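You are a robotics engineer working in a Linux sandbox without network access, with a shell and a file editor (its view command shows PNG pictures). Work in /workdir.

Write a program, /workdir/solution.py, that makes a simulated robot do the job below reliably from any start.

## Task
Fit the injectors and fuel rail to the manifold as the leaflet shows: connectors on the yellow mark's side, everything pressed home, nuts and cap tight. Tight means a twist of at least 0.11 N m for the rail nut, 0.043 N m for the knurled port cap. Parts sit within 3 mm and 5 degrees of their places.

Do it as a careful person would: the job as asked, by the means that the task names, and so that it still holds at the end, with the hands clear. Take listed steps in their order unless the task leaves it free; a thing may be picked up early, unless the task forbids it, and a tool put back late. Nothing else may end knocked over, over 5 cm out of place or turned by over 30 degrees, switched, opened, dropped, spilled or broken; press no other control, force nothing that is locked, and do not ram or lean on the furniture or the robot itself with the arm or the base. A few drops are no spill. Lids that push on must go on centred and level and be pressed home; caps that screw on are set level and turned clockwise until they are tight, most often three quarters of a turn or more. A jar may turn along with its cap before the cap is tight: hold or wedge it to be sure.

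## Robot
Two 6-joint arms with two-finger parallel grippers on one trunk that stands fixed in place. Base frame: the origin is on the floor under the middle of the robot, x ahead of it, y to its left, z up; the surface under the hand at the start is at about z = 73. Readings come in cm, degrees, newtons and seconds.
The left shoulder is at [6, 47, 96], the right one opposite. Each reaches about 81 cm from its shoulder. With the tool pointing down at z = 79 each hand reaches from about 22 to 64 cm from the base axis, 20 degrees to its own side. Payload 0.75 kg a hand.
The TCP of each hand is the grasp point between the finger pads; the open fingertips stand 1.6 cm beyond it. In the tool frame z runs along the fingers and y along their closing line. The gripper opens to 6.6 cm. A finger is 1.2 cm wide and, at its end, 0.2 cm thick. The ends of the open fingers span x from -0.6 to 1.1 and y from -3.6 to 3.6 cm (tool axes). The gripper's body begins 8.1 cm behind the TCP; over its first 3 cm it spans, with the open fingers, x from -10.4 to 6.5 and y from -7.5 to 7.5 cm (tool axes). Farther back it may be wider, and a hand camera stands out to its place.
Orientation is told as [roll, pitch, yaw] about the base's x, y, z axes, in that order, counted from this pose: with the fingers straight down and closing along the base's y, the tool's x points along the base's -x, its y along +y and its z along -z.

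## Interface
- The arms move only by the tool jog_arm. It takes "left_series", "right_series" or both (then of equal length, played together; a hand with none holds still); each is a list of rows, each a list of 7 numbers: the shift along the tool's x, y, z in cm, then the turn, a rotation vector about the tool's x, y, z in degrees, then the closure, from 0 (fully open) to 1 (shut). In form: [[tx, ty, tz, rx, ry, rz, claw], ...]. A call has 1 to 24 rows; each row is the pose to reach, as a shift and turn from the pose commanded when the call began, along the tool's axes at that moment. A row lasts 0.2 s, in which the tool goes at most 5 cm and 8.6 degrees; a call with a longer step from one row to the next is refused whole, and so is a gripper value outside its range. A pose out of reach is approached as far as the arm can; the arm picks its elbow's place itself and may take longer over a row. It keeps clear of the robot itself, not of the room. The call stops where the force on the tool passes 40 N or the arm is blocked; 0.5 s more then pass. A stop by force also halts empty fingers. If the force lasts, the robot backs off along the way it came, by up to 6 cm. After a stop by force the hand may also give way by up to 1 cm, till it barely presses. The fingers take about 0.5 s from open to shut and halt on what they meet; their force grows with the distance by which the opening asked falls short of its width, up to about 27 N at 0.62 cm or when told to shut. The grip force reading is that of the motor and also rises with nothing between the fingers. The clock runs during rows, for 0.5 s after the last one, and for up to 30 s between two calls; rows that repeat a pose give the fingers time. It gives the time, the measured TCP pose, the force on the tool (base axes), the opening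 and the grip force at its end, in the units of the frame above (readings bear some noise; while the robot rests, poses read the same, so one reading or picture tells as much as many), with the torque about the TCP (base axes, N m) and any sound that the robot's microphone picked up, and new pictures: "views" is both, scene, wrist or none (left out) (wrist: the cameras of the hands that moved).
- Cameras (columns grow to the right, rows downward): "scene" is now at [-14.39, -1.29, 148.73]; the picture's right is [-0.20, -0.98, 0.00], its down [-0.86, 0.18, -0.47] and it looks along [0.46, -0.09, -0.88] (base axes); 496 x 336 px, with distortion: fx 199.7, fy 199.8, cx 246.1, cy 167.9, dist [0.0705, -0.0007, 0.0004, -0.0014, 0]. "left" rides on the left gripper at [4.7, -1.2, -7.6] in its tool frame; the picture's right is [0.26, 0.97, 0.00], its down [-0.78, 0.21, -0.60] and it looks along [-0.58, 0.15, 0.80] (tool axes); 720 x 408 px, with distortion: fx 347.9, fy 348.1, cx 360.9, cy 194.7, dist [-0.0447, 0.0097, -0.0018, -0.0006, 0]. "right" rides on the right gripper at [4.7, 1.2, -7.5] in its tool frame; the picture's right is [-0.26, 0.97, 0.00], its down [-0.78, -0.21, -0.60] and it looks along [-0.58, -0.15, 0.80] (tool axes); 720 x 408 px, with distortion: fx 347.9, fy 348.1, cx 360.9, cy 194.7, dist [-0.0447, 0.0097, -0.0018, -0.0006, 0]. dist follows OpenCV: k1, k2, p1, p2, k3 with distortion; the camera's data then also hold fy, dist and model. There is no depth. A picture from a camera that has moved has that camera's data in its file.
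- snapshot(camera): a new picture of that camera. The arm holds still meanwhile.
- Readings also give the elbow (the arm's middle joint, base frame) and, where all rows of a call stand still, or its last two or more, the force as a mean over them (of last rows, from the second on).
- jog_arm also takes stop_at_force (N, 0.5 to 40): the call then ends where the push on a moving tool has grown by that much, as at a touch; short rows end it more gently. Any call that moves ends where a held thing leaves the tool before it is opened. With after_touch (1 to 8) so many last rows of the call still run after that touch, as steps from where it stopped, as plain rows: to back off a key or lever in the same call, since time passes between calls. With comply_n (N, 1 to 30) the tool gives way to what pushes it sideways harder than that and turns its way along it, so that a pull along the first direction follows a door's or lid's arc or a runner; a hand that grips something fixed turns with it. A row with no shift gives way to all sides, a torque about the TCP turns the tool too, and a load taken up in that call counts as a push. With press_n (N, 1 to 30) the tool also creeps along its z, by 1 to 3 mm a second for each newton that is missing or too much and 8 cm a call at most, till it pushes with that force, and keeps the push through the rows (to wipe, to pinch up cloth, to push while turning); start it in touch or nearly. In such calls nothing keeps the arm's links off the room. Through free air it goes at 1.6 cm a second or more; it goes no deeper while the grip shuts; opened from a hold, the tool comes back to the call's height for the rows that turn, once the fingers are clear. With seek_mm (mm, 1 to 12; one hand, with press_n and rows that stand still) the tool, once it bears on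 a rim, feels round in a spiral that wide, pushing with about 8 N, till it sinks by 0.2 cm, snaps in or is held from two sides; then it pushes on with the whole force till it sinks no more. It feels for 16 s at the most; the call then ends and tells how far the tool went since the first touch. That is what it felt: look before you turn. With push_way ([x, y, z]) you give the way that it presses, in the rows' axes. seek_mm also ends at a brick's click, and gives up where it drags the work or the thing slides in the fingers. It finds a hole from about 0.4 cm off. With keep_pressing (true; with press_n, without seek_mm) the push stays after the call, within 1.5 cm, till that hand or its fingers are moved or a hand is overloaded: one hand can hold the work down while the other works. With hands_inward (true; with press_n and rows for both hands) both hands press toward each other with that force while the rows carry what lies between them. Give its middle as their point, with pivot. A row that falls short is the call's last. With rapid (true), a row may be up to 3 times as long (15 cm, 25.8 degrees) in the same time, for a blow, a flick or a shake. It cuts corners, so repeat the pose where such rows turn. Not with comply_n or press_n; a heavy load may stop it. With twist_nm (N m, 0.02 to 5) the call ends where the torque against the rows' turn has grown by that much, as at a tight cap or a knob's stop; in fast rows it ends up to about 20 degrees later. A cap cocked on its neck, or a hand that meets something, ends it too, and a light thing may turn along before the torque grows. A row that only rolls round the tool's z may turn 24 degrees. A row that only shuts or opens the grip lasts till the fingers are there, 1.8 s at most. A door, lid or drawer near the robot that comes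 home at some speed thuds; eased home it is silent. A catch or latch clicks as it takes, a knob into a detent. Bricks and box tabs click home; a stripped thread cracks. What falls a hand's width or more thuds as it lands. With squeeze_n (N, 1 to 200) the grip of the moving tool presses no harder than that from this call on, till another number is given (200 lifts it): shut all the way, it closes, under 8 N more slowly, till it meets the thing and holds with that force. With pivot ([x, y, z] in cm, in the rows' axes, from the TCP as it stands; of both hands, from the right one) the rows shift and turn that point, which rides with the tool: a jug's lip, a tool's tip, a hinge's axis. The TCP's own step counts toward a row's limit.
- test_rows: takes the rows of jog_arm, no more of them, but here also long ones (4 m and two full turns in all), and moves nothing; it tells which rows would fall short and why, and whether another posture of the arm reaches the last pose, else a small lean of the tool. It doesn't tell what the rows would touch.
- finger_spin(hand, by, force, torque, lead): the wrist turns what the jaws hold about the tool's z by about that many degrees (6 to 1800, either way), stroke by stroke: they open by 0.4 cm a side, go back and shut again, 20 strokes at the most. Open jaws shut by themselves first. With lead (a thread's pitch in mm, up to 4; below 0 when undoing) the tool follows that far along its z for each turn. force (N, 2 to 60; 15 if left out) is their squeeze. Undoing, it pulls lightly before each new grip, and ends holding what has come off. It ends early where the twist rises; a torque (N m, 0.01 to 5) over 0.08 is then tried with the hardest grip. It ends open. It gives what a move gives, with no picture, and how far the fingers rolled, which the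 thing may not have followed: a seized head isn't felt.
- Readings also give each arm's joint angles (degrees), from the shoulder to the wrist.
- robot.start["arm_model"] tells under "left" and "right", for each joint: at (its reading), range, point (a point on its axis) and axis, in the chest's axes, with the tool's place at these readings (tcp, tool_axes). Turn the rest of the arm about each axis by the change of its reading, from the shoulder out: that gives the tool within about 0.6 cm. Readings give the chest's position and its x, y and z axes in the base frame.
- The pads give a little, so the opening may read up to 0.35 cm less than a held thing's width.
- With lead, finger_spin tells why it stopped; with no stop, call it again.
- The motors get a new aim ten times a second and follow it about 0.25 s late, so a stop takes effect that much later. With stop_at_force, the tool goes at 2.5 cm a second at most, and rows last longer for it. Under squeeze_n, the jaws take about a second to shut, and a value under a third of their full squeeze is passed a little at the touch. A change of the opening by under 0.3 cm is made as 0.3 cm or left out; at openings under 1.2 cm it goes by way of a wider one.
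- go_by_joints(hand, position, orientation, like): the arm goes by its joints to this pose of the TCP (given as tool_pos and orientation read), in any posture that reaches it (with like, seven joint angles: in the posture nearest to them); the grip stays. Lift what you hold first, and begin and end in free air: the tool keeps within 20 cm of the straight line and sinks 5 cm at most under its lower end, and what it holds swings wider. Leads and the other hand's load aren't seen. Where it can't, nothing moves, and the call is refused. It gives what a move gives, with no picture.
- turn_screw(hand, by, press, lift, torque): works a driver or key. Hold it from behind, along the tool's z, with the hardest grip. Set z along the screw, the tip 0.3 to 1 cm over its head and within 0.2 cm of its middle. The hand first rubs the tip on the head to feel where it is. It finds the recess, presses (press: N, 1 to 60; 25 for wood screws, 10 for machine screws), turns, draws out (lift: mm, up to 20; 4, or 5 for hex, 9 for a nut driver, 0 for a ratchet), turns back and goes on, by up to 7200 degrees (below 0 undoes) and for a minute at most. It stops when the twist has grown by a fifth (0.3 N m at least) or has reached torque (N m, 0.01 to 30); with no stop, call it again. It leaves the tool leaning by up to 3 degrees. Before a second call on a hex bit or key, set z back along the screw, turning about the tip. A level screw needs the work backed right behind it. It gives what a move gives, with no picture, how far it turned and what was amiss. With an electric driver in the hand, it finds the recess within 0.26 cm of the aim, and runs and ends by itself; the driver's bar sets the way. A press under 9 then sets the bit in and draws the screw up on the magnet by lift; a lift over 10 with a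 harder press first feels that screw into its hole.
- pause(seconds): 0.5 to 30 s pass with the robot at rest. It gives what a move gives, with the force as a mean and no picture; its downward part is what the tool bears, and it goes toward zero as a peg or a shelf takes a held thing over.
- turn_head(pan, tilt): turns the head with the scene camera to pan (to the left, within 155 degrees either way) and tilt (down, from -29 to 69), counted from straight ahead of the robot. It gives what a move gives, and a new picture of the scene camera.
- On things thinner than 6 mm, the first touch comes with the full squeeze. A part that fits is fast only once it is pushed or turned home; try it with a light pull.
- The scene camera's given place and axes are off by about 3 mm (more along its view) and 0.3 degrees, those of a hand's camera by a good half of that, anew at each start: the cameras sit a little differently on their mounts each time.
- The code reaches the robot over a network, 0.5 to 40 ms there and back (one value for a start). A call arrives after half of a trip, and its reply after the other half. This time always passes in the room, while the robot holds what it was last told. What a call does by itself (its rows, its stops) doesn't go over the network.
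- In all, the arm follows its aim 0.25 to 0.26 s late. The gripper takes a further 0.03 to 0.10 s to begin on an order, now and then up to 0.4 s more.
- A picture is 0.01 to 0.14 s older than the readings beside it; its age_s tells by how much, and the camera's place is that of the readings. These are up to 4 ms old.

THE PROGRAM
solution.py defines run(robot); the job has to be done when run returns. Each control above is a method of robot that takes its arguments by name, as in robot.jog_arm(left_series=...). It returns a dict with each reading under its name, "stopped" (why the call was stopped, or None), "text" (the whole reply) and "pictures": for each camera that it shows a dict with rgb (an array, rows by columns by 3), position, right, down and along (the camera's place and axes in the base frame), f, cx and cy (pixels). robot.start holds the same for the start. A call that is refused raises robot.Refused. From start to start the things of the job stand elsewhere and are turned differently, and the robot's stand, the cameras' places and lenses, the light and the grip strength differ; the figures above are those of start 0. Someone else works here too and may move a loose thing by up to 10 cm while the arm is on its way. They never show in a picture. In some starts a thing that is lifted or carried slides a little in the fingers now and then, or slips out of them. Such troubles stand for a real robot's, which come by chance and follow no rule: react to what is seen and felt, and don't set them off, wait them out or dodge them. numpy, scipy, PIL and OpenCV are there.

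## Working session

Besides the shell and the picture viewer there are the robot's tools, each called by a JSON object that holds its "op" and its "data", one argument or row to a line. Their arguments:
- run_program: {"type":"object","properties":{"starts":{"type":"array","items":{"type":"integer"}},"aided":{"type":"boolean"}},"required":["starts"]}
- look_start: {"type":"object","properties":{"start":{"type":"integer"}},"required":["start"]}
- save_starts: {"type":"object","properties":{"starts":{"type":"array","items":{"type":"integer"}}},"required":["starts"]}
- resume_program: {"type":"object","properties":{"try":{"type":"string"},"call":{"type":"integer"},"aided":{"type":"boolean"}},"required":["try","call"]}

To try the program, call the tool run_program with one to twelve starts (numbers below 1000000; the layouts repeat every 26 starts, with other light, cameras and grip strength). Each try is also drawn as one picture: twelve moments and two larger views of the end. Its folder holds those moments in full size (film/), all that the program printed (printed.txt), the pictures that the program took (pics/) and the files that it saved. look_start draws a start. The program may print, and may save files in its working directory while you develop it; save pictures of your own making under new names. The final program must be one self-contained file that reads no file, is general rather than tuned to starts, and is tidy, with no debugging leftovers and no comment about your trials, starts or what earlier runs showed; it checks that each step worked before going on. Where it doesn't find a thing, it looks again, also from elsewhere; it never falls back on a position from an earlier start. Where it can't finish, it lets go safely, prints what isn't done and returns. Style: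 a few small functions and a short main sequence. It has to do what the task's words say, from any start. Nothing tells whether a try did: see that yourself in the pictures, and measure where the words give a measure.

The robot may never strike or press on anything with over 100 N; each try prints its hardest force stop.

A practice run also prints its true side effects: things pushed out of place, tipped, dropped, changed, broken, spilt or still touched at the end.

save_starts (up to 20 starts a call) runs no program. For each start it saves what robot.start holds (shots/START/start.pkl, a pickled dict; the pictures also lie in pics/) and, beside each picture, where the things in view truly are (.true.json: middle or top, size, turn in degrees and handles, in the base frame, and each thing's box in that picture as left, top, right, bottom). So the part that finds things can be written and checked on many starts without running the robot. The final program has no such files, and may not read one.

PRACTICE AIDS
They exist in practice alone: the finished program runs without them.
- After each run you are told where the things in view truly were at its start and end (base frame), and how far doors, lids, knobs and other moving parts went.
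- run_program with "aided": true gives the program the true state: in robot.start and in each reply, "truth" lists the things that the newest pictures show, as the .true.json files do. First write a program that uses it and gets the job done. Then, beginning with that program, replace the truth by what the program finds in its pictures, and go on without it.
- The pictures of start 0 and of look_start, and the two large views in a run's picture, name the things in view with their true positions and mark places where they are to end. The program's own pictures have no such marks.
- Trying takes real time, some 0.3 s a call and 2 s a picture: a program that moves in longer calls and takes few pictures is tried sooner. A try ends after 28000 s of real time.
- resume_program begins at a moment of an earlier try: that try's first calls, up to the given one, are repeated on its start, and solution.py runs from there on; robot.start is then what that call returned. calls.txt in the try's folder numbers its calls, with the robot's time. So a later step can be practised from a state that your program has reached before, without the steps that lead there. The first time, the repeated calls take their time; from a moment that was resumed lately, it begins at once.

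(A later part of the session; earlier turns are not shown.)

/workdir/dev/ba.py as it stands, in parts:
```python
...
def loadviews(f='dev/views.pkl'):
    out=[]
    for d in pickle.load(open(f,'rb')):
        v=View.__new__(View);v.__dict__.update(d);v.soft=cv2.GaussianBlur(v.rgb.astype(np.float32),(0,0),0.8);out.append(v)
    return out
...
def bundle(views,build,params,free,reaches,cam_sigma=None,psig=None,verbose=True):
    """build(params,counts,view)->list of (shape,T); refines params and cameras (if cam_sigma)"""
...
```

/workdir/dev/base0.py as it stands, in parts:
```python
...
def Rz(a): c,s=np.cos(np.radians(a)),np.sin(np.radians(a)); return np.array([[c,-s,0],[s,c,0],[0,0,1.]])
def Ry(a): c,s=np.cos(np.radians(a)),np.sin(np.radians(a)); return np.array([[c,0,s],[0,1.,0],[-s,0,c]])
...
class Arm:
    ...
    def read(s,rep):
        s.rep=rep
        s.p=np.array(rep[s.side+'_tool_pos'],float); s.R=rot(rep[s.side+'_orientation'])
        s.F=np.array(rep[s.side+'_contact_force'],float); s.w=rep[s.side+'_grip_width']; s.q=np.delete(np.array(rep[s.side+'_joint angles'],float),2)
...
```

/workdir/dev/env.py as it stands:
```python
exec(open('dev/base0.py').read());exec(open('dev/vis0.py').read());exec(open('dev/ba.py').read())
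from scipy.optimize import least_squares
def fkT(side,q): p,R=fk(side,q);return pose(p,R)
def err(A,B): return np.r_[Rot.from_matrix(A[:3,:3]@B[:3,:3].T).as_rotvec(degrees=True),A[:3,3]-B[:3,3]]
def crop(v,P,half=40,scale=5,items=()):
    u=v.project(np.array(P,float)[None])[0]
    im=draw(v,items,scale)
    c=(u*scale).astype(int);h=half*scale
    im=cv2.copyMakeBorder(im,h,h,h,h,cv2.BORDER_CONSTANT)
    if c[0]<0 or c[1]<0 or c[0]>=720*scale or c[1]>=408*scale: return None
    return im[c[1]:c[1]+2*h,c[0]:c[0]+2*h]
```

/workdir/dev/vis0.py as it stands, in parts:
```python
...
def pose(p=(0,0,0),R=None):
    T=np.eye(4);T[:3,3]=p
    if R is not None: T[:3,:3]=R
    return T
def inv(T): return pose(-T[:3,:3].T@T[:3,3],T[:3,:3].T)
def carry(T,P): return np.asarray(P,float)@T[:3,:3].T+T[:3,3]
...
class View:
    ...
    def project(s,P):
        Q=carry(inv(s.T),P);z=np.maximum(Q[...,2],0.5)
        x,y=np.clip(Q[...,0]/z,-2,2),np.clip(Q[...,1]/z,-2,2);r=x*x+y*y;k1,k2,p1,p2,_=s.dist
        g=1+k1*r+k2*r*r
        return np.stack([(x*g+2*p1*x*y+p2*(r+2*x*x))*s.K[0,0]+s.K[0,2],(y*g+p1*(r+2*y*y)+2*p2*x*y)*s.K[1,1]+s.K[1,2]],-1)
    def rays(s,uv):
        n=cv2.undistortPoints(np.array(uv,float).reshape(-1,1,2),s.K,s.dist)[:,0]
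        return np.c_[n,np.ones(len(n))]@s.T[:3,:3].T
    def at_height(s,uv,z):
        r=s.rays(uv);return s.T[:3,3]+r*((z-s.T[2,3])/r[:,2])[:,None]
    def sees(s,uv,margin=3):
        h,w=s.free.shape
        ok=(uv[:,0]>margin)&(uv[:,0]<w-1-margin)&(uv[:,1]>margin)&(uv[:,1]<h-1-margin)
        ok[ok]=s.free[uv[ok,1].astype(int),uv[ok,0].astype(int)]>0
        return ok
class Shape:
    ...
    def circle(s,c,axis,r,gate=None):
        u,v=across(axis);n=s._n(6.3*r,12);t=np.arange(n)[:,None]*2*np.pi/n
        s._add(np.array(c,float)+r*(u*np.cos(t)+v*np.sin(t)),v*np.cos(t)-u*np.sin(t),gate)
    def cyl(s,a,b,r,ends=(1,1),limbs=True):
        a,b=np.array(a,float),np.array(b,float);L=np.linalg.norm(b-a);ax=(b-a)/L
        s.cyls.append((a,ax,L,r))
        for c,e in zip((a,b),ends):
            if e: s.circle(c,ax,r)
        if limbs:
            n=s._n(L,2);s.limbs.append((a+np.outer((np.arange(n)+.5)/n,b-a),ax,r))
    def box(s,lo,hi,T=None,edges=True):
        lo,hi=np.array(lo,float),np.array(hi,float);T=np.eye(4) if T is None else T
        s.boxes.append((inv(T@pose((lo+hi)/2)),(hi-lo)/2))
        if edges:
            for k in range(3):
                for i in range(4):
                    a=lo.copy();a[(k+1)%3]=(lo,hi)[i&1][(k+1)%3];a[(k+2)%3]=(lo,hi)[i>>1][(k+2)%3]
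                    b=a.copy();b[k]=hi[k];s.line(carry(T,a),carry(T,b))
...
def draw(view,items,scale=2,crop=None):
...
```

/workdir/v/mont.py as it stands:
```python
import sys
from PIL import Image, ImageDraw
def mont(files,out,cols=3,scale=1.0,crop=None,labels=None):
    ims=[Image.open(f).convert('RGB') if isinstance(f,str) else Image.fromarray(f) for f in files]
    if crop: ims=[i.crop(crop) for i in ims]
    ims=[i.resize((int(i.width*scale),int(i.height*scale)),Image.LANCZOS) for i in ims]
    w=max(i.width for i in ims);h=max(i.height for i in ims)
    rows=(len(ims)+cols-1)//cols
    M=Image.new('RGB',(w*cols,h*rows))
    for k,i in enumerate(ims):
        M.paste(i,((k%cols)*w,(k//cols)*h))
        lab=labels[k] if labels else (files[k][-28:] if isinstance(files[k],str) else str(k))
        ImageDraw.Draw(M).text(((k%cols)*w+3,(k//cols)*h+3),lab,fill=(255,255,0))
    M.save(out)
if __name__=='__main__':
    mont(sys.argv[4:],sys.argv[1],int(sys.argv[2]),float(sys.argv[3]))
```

View /workdir/v/a.png

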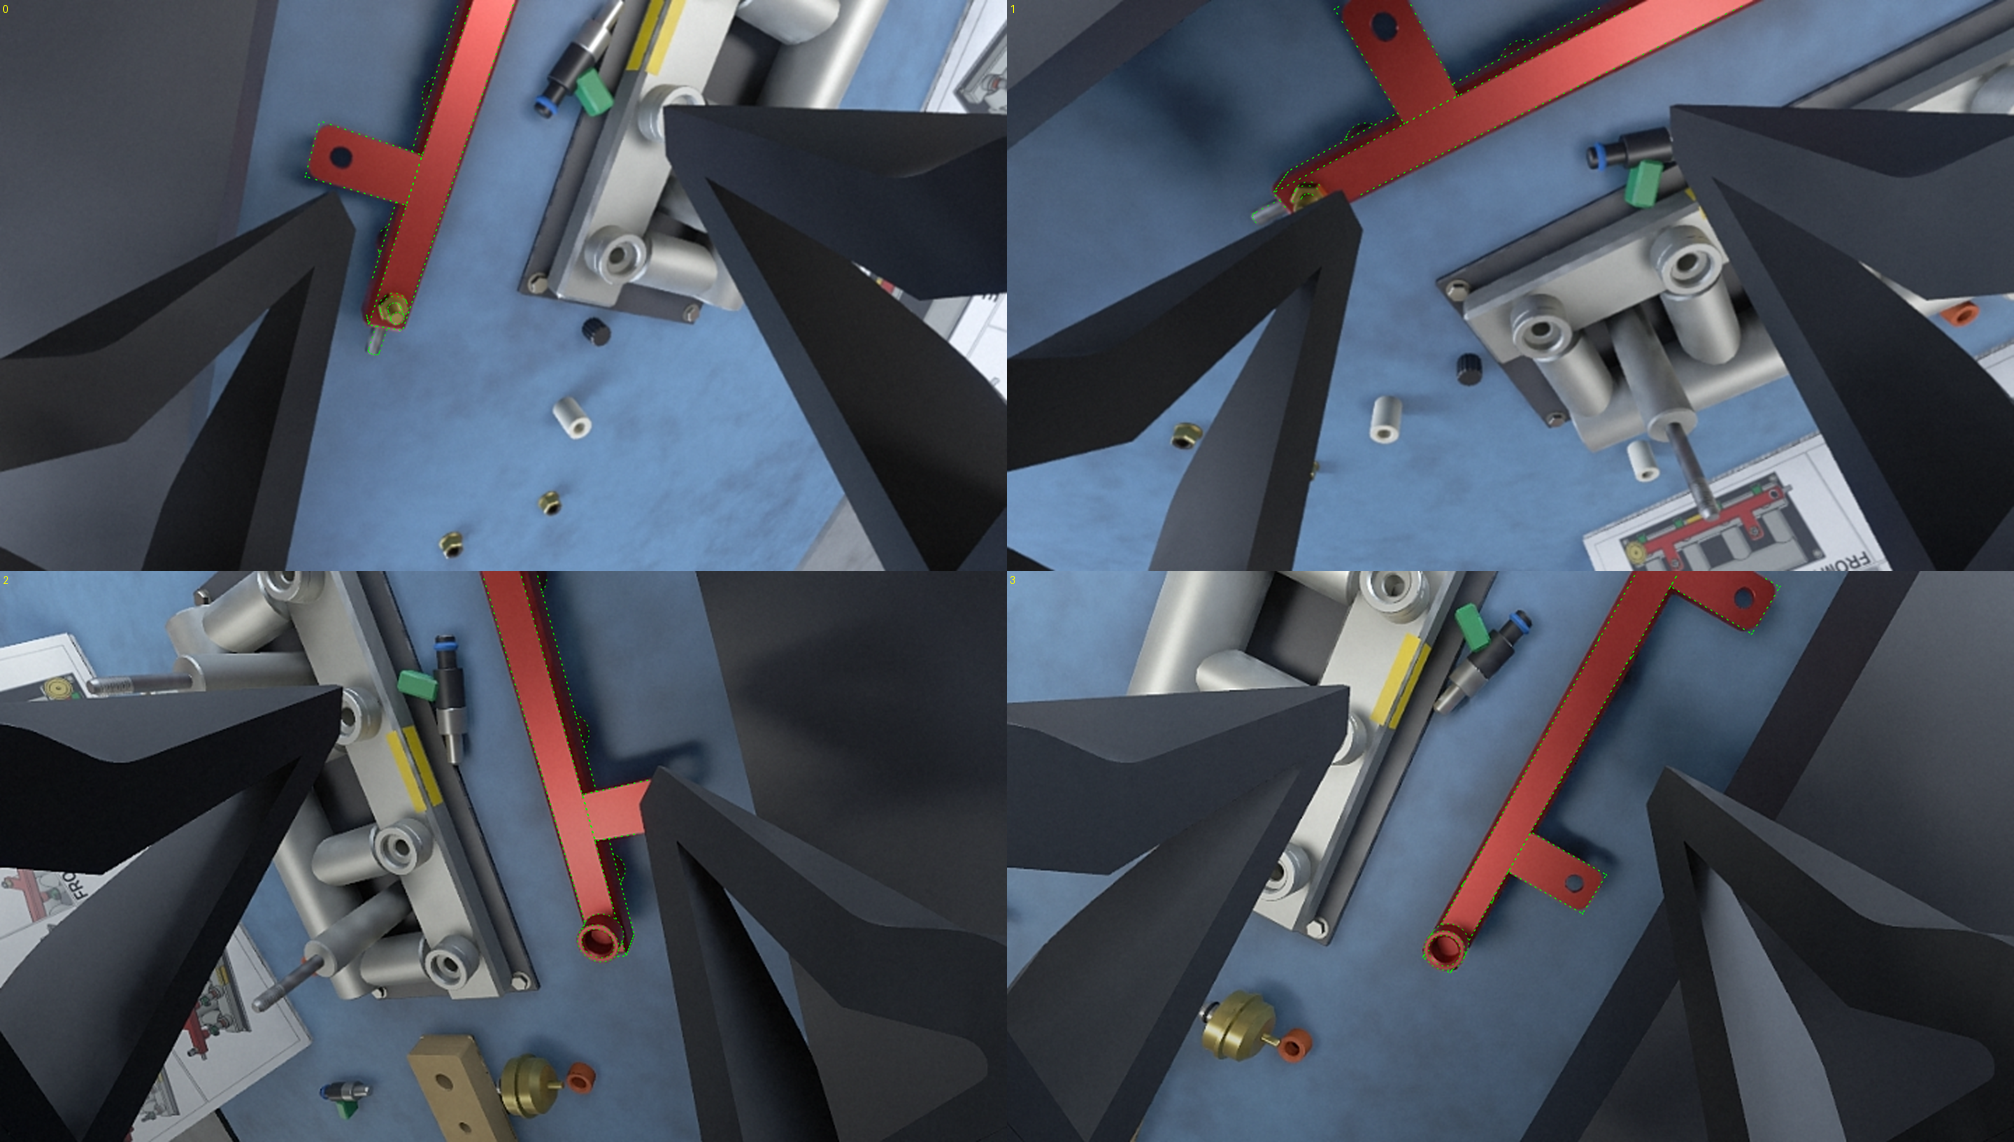

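```bash
cd /workdir && cat > dev/t13.py <<'E'
exec(open('dev/env.py').read())
vs=[v for v in loadviews('dev/views3.pkl') if v.width>6.4]
def near(P,dmax):
    return [v for v in vs if v.sees(v.project(np.array([P],float)),10)[0] and carry(inv(v.T),P)[2]>0 and np.linalg.norm(v.T[:3,3]-P)<dmax]
def injector(m,counts=None):
    s=Shape(0.15)
    if counts is not None: s.counts=counts
    g=type('o',(),m)
    s.cyl((0,0,0),(0,0,g.z1),g.r0,ends=(1,0));s.cyl((0,0,g.z1),(0,0,g.z2),g.r1,ends=(1,0));s.cyl((0,0,g.z2),(0,0,g.z3),g.r2);s.cyl((0,0,g.z3),(0,0,7),g.r3,ends=(0,1))
    s.cyl((0,0,g.o0),(0,0,g.o1),g.ro)
    s.box((-g.cl,-g.cw,-g.ch),(-0.5,g.cw,g.ch),pose((0,0,g.cz),Ry(g.ca)))
    return s
IP=dict(X=28.5,Y=33.7,Z=73.85,yaw=62,pitch=0,roll=0,r0=.43,z1=1.6,r1=.8,z2=3.0,r2=.85,z3=5.2,r3=.53,o0=6.2,o1=6.55,ro=.68,cl=3.0,cw=.55,ch=.55,cz=4.0,ca=20)
def Ti(p,s=1): return pose((p['X'],p['Y'],p['Z']),Rz(p['yaw'])@Ry(90+p['pitch'])@Rz(90*s+p['roll']))@pose((0,0,-3.5))
sel=near(np.array([28.5,33.7,74]),20);print([(v.run,v.i) for v in sel])
# initial pose from colours
v=sel[0];hsv=cv2.cvtColor(v.rgb,cv2.COLOR_RGB2HSV)
def blob(m,P):
    n,l,st,c=cv2.connectedComponentsWithStats(m.astype(np.uint8));W=v.at_height(c,74.2);d=np.linalg.norm(W-P,axis=1)+100*(st[:,4]<30);return W[d.argmin()]
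G=blob((hsv[...,0]>55)&(hsv[...,0]<88)&(hsv[...,1]>70),[28.5,33.7,74]);B=blob((hsv[...,0]>100)&(hsv[...,0]<115)&(hsv[...,1]>170),[28.5,33.7,74]);print(G,B)
best=None
for yaw in (62,152,242,332):
  for s in(1,-1):
    R=Ti({**IP,'yaw':yaw},s)[:3,:3];t=B-R@[0,0,6.4-3.5];t[2]=73.85
    e=np.linalg.norm((t+R@[-1.8,0,1.2]-G)[:2])
    if best is None or e<best[0]: best=(e,yaw,s,t)
print(best);e,IP['yaw'],S,t=best;IP['X'],IP['Y']=t[:2]
build=lambda p,cn:[(injector(p,cn and cn[0]),Ti(p,S))]
ps={**{k:.15 for k in IP},'X':1,'Y':1,'yaw':5,'pitch':3,'roll':10,'ca':5}
P=bundle(sel,build,IP,['X','Y','Z','yaw','roll'],[10,6,4],psig=ps)
P=bundle(sel,build,P,list(P),[4,3,3,2.5,2],cam_sigma=[.1]*3+[.03]*3,psig=ps)
pickle.dump(P,open('dev/inj.pkl','wb'))
mont([crop(v,[28.5,33.7,74],90,3,build(P,None)) for v in sel[-6:]],'v/a.png',3)
def regulator(m,counts=None):
    s=Shape(0.2)
    if counts is not None: s.counts=counts
    g=type('o',(),m)
    s.cyl((0,0,0),(0,0,g.z1),g.r0,ends=(1,0));s.cyl((0,0,g.o0),(0,0,g.o1),g.ro)
    s.cyl((0,0,g.z1),(0,0,g.z3),g.rb);s.cyl((0,0,g.f0),(0,0,g.f1),g.rf);s.cyl((0,0,g.z3),(0,0,g.z4),g.rt,ends=(0,1),limbs=False);s.cyl((0,0,g.z4),(0,0,g.z5),g.rn)
    return s
GP=dict(X=35.6,Y=23.1,Z=75,yaw=4,pitch=0,r0=.55,z1=1.3,o0=.35,o1=.65,ro=.68,rb=1.8,z3=3.7,f0=2.35,f1=2.65,rf=2.05,z4=4.2,rt=1.4,z5=5.4,rn=.25)
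Tg=lambda p:pose((p['X'],p['Y'],p['Z']),Rz(p['yaw'])@Ry(-90+p['pitch']))@pose((0,0,-2.6))
sel=near(np.array([35.6,23.1,75]),22)
build=lambda p,cn:[(regulator(p,cn and cn[0]),Tg(p))]
ps={**{k:.2 for k in GP},'X':1,'Y':1,'yaw':10,'pitch':10}
P=bundle(sel,build,GP,['X','Y','Z','yaw','pitch'],[12,8,6,4],psig=ps)
P=bundle(sel,build,P,list(P),[6,4,3,3,2.5,2],cam_sigma=[.1]*3+[.03]*3,psig=ps)
pickle.dump(P,open('dev/reg.pkl','wb'))
mont([crop(v,[35.6,23.1,75],90,3,build(P,None)) for v in sel[-6:]],'v/b.png',3)
def board(m,counts=None):
    s=Shape(0.3)
    if counts is not None: s.counts=counts
    g=type('o',(),m)
    s.box((-g.w,-g.l,0),(g.w,g.l,g.h));s.circle((0,g.y0,g.h),Z,g.r0)
    for k in range(4): s.circle((0,g.y1+k*g.dy,g.h),Z,g.r1)
    return s
BP=dict(X=43,Y=32.5,yaw=0,w=2.6,l=12.2,h=2.4,y0=-9.8,r0=.7,y1=-5,dy=4.9,r1=.5)
sel=near(np.array([43,32.5,75.4]),30)
build=lambda p,cn:[(board(p,cn and cn[0]),pose((p['X'],p['Y'],73),Rz(p['yaw'])))]
P=bundle(sel,build,BP,list(BP),[10,8,6,4,3,2.5],cam_sigma=[.1]*3+[.03]*3,psig={'yaw':3})
mont([draw(v,build(P,None),2) for v in sel[-2:]],'v/c.png',2,0.7)
E
time python3 dev/t13.py
```

```text
[('006_start17', 166), ('006_start17', 167), ('006_start17', 168), ('006_start17', 169), ('006_start17', 179), ('006_start43', 166), ('006_start43', 167), ('006_start43', 168), ('006_start43', 169), ('006_start43', 179)]
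[27.35 33.34 74.2 ] [25.67 34.78 74.2 ]
(np.float64(1.2758007156744164), 62, 1, array([24.31, 32.22, 73.85]))
10 0.22 
6 0.215 
4 0.152 {'X': 24.3, 'Y': 32.43, 'Z': 73.65, 'yaw': 64.85, 'roll': 9.88}
4 0.165 
3 0.156 
3 0.167 
2.5 0.167 
2 0.173 {'X': 24.32, 'Y': 32.4, 'Z': 73.79, 'yaw': 67.18, 'pitch': 2.06, 'roll': 20.06, 'r0': 0.43, 'z1': 1.6, 'r1': 0.8, 'z2': 3.11, 'r2': 0.89, 'z3': 5.16, 'r3': 0.39, 'o0': 6.21, 'o1': 6.58, 'ro': 0.57, 'cl': 3.03, 'cw': 0.67, 'ch': 0.52, 'cz': 3.95, 'ca': 19.99}
12 0.733 
8 0.66 
6 0.586 
4 0.462 {'X': 35.7, 'Y': 23.05, 'Z': 75.05, 'yaw': 2.78, 'pitch': -0.35}
6 0.709 
4 0.663 
3 0.626 
3 0.631 
2.5 0.632 
2 0.635 {'X': 35.56, 'Y': 23.05, 'Z': 75.05, 'yaw': 3.38, 'pitch': -0.5, 'r0': 0.52, 'z1': 1.27, 'o0': 0.3, 'o1': 0.56, 'ro': 0.66, 'rb': 1.81, 'z3': 3.52, 'f0': 2.26, 'f1': 2.51, 'rf': 2.09, 'z4': 4.02, 'rt': 1.3, 'z5': 5.11, 'rn': 0.24}
10 0.812 
8 0.811 
6 0.8 
4 0.773 
3 0.745 
2.5 0.746 {'X': 43.13, 'Y': 32.54, 'yaw': -0.08, 'w': 2.62, 'l': 12.26, 'h': 2.3, 'y0': -9.63, 'r0': 0.74, 'y1': -5.03, 'dy': 5.01, 'r1': 0.5}
real	0m4.571s
user	0m4.296s
sys	0m0.480s
```

```bash
cd /workdir && python3 v/mont.py v/d.png 1 0.8 v/a.png v/b.png
```

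```text
(no output)
```

View /workdir/v/d.png

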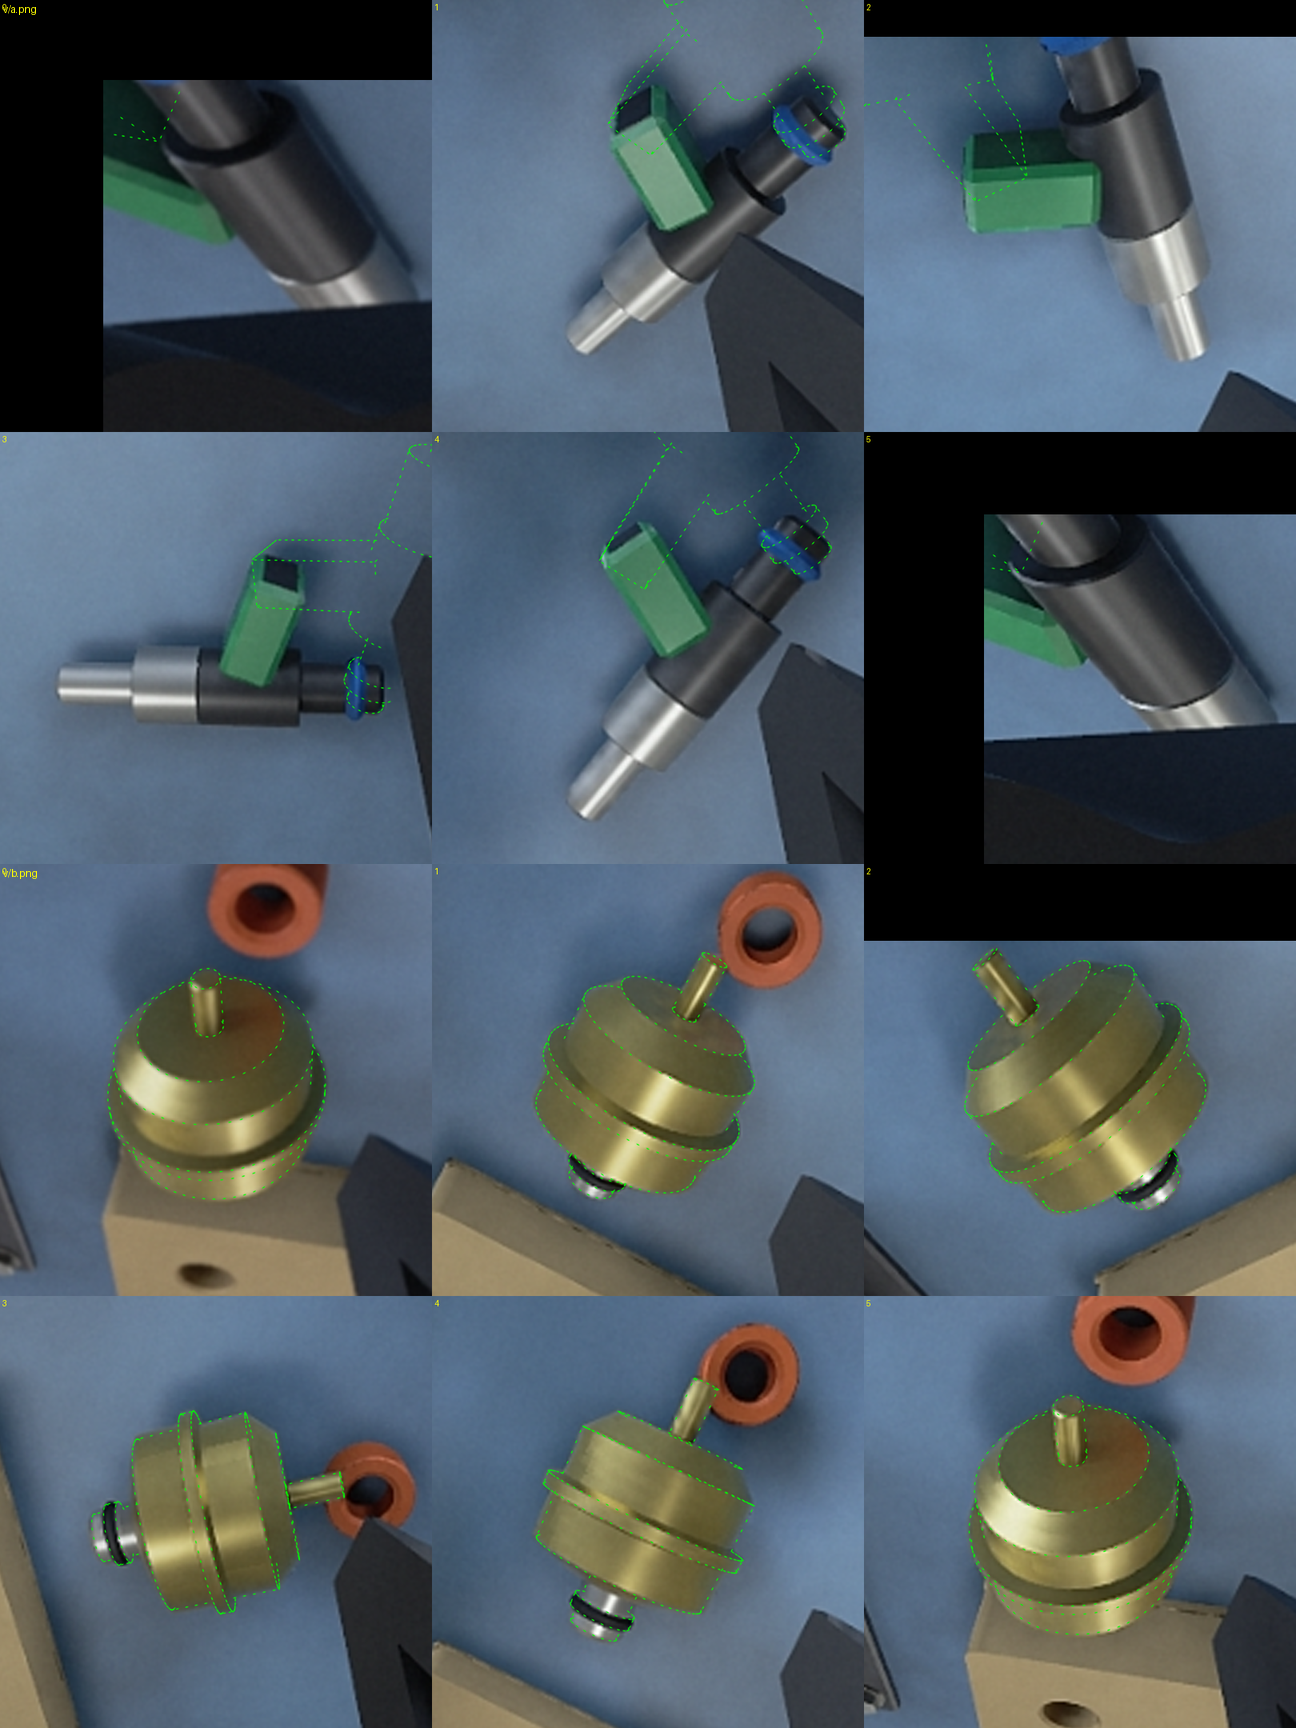

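```bash
cd /workdir && cat > dev/t14.py <<'E'
src=open('dev/t13.py').read();exec(src[:src.index('# initial pose')])
v=[v for v in sel if v.i==168][1];hsv=cv2.cvtColor(v.rgb,cv2.COLOR_RGB2HSV)
res=[]
for yaw in range(0,360,10):
  for roll in range(-90,271,20):
    p={**IP,'yaw':yaw,'roll':roll};T=Ti(p)
    if carry(T,[-2.5,0,4.9])[2]<73.5: continue
    B=carry(T,[0,0,6.4]);
    if np.linalg.norm(B[:2]-[25.67,34.78])>1: continue
    T2,q,n,H=fit(sel[-4:-1],injector(IP),T,T[:3,3],[5,5,5,.5,.5,.3],(8,5,3));res.append((q,yaw,roll,T2))
res.sort(key=lambda r:-r[0]);print([r[:3] for r in res[:4]])
_,IP['yaw'],IP['roll'],T=res[0];c=carry(T,[0,0,3.5]);IP['X'],IP['Y'],IP['Z']=c
a=Rot.from_matrix(T[:3,:3]).as_euler('ZYZ',degrees=True);print(a);IP['yaw'],IP['pitch'],IP['roll']=a[0],a[1]-90,a[2]-90
build=lambda p,cn:[(injector(p,cn and cn[0]),Ti(p))]
ps={**{k:.15 for k in IP},'X':1,'Y':1,'yaw':5,'pitch':3,'roll':10,'ca':5}
P=bundle(sel,build,IP,list(IP),[8,6,4,3,3,2.5,2],cam_sigma=[.1]*3+[.03]*3,psig=ps)
pickle.dump(P,open('dev/inj.pkl','wb'))
mont([crop(v,[28.5,33.7,74],90,3,build(P,None)) for v in sel[-4:-1]],'v/a.png',3)
# base plate: edge against the blue table
L=[]
for v in vs:
    if v.run!='006_start43' or v.i not in (70,72,73,74,75,76,156,157,158,159,160,161): continue
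    hsv=cv2.cvtColor(cv2.GaussianBlur(v.rgb,(0,0),1.5),cv2.COLOR_RGB2HSV)
    dark=((hsv[...,1]<60)&(hsv[...,2]<130)&(v.free>0)).astype(np.uint8);dark=cv2.morphologyEx(dark,cv2.MORPH_OPEN,np.ones((15,15)))
    blue=((hsv[...,0]>95)&(hsv[...,0]<115)&(hsv[...,1]>75)&(v.free>0)).astype(np.uint8);blue=cv2.morphologyEx(blue,cv2.MORPH_OPEN,np.ones((7,7)))
    e=(cv2.dilate(dark,np.ones((5,5)))&cv2.dilate(blue,np.ones((5,5))))>0
    uv=np.argwhere(e)[:,::-1]
    if len(uv)<100: continue
    r=v.rays(uv);k=r[:,0]/r[:,2];print(v.i,v.T[:3,3],np.percentile(k,[10,50,90]));L.append((v.T[0,3],v.T[2,3],np.median(k)))
L=np.array(L);A=np.c_[np.ones(len(L)),-L[:,2]];b=L[:,0]-L[:,2]*L[:,1];s=least_squares(lambda x:A@x-b,[20,88],loss='cauchy',f_scale=.2);print(s.x,s.fun)
E
time python3 dev/t14.py
```

```text
[('006_start17', 166), ('006_start17', 167), ('006_start17', 168), ('006_start17', 169), ('006_start17', 179), ('006_start43', 166), ('006_start43', 167), ('006_start43', 168), ('006_start43', 169), ('006_start43', 179)]
[(np.float64(0.3137601682327157), 170, 190), (np.float64(0.3079652714368427), 170, 230), (np.float64(0.2981650809487694), 170, 210), (np.float64(0.29160050098103857), 170, 250)]
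[171.19  91.18 -81.54]
8 0.464 
6 0.473 
4 0.412 
3 0.354 
3 0.355 
2.5 0.36 
2 0.366 {'X': 28.59, 'Y': 34.18, 'Z': 73.81, 'yaw': 171.47, 'pitch': -1.98, 'roll': -180.5, 'r0': 0.42, 'z1': 1.7, 'r1': 0.72, 'z2': 3.15, 'r2': 0.71, 'z3': 5.23, 'r3': 0.47, 'o0': 6.22, 'o1': 6.47, 'ro': 0.73, 'cl': 2.71, 'cw': 0.64, 'ch': 0.55, 'cz': 4.06, 'ca': 20.16}
70 [12.4  -8.42 99.57] [-0.8  -0.34 -0.33]
72 [12.65 -5.56 90.03] [-1.22 -0.75  4.94]
73 [19.37 -7.44 98.57] [-0.95  0.07  0.08]
74 [ 27.39  -8.21 101.19] [-0.21  0.41  0.54]
75 [17.99 -8.05 97.86] [-1.01  0.01  0.02]
76 [20.29 -7.23 95.72] [-1.02 -0.57  0.21]
156 [10.49  1.17 99.35] [-0.88 -0.46 -0.45]
157 [11.76 16.46 88.06] [-3.11 -1.31 -1.3 ]
158 [10.69 -2.13 90.35] [-1.34 -1.14  5.57]
159 [17.32 -0.21 98.68] [-0.63 -0.03 -0.02]
160 [ 25.72   0.6  101.4 ] [-0.26  0.34  0.44]
161 [19.2  -0.19 95.27] [-0.64 -0.63  0.09]
[17.86 83.38] [ 0.01  0.22 -0.4  -2.26  0.   -9.53  0.03 -0.04 -0.77  0.09 -1.76 -8.87]
real	0m3.026s
user	0m2.640s
sys	0m0.579s
```

View /workdir/v/a.png

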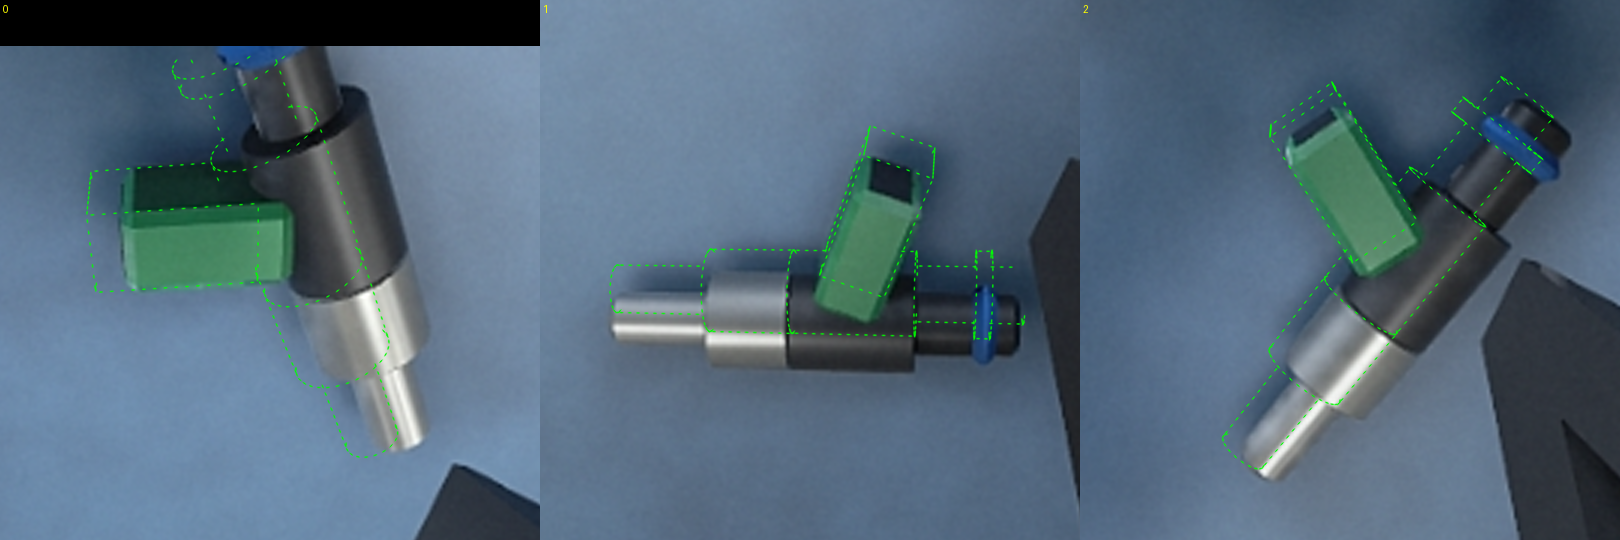

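```bash
cd /workdir && ls runs/006_start43/film && python3 - <<'E'
import pickle,sys,numpy as np,cv2
sys.path.insert(0,'v')
from mont import mont
L=pickle.load(open('runs/006_start43/log.pkl','rb'))
g=lambda im:(255*(im/255.)**0.6).astype(np.uint8)
mont([g(L[i]['pictures'][L[i]['side']]['rgb']) for i in (69,63,65,68)],'v/a.png',2,1.3,labels=[str(L[i]['right_grip_width']) for i in (69,63,65,68)])
print(L[69]['text'])
E
```

```text
00_0s.png
01_18s.png
02_41s.png
03_62s.png
04_84s.png
05_108s.png
06_130s.png
07_161s.png
08_189s.png
09_227s.png
10_287s.png
11_332s.png
clock: 120.5
left_tool_pos: [25.14, 37.87, 104.85]
left_orientation: [-0.1, 0.2, -0.1]
left_contact_force: [6.0, -2.7, 4.6]
left_mean force: [5.99, -3.24, 4.1]
left_wrist_torque: [0.1, 0.25, 0.03]
left_grip_width: 6.61
left_grip_force: 0.0
left_joint angles: [25.3, -27.8, 0.0, 118.8, 0.2, 89.2, 25.1]
left_elbow: [-1.91, 50.7, 125.31]
right_tool_pos: [25.06, -32.69, 90.17]
right_orientation: [0.6, 15.0, 0.2]
right_contact_force: [4.3, 2.8, 0.2]
right_mean force: [3.78, 2.54, -0.06]
right_wrist_torque: [-0.07, -0.01, -0.02]
right_grip_width: 6.61
right_grip_force: 0.1
right_joint angles: [30.2, -5.1, 0.0, 129.5, 8.6, 68.6, 26.0]
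right_elbow: [8.79, -45.4, 126.4]
right joints allow a turn about the tool's z of: [150.0, -200.0]
chest position: [0.0, -0.01, 96.0]
chest axes: [[1.0, 0.0, 0.0], [0.0, 1.0, 0.0], [0.0, 0.0, 1.0]]
head pan, tilt: [1.5, 62.9]
```

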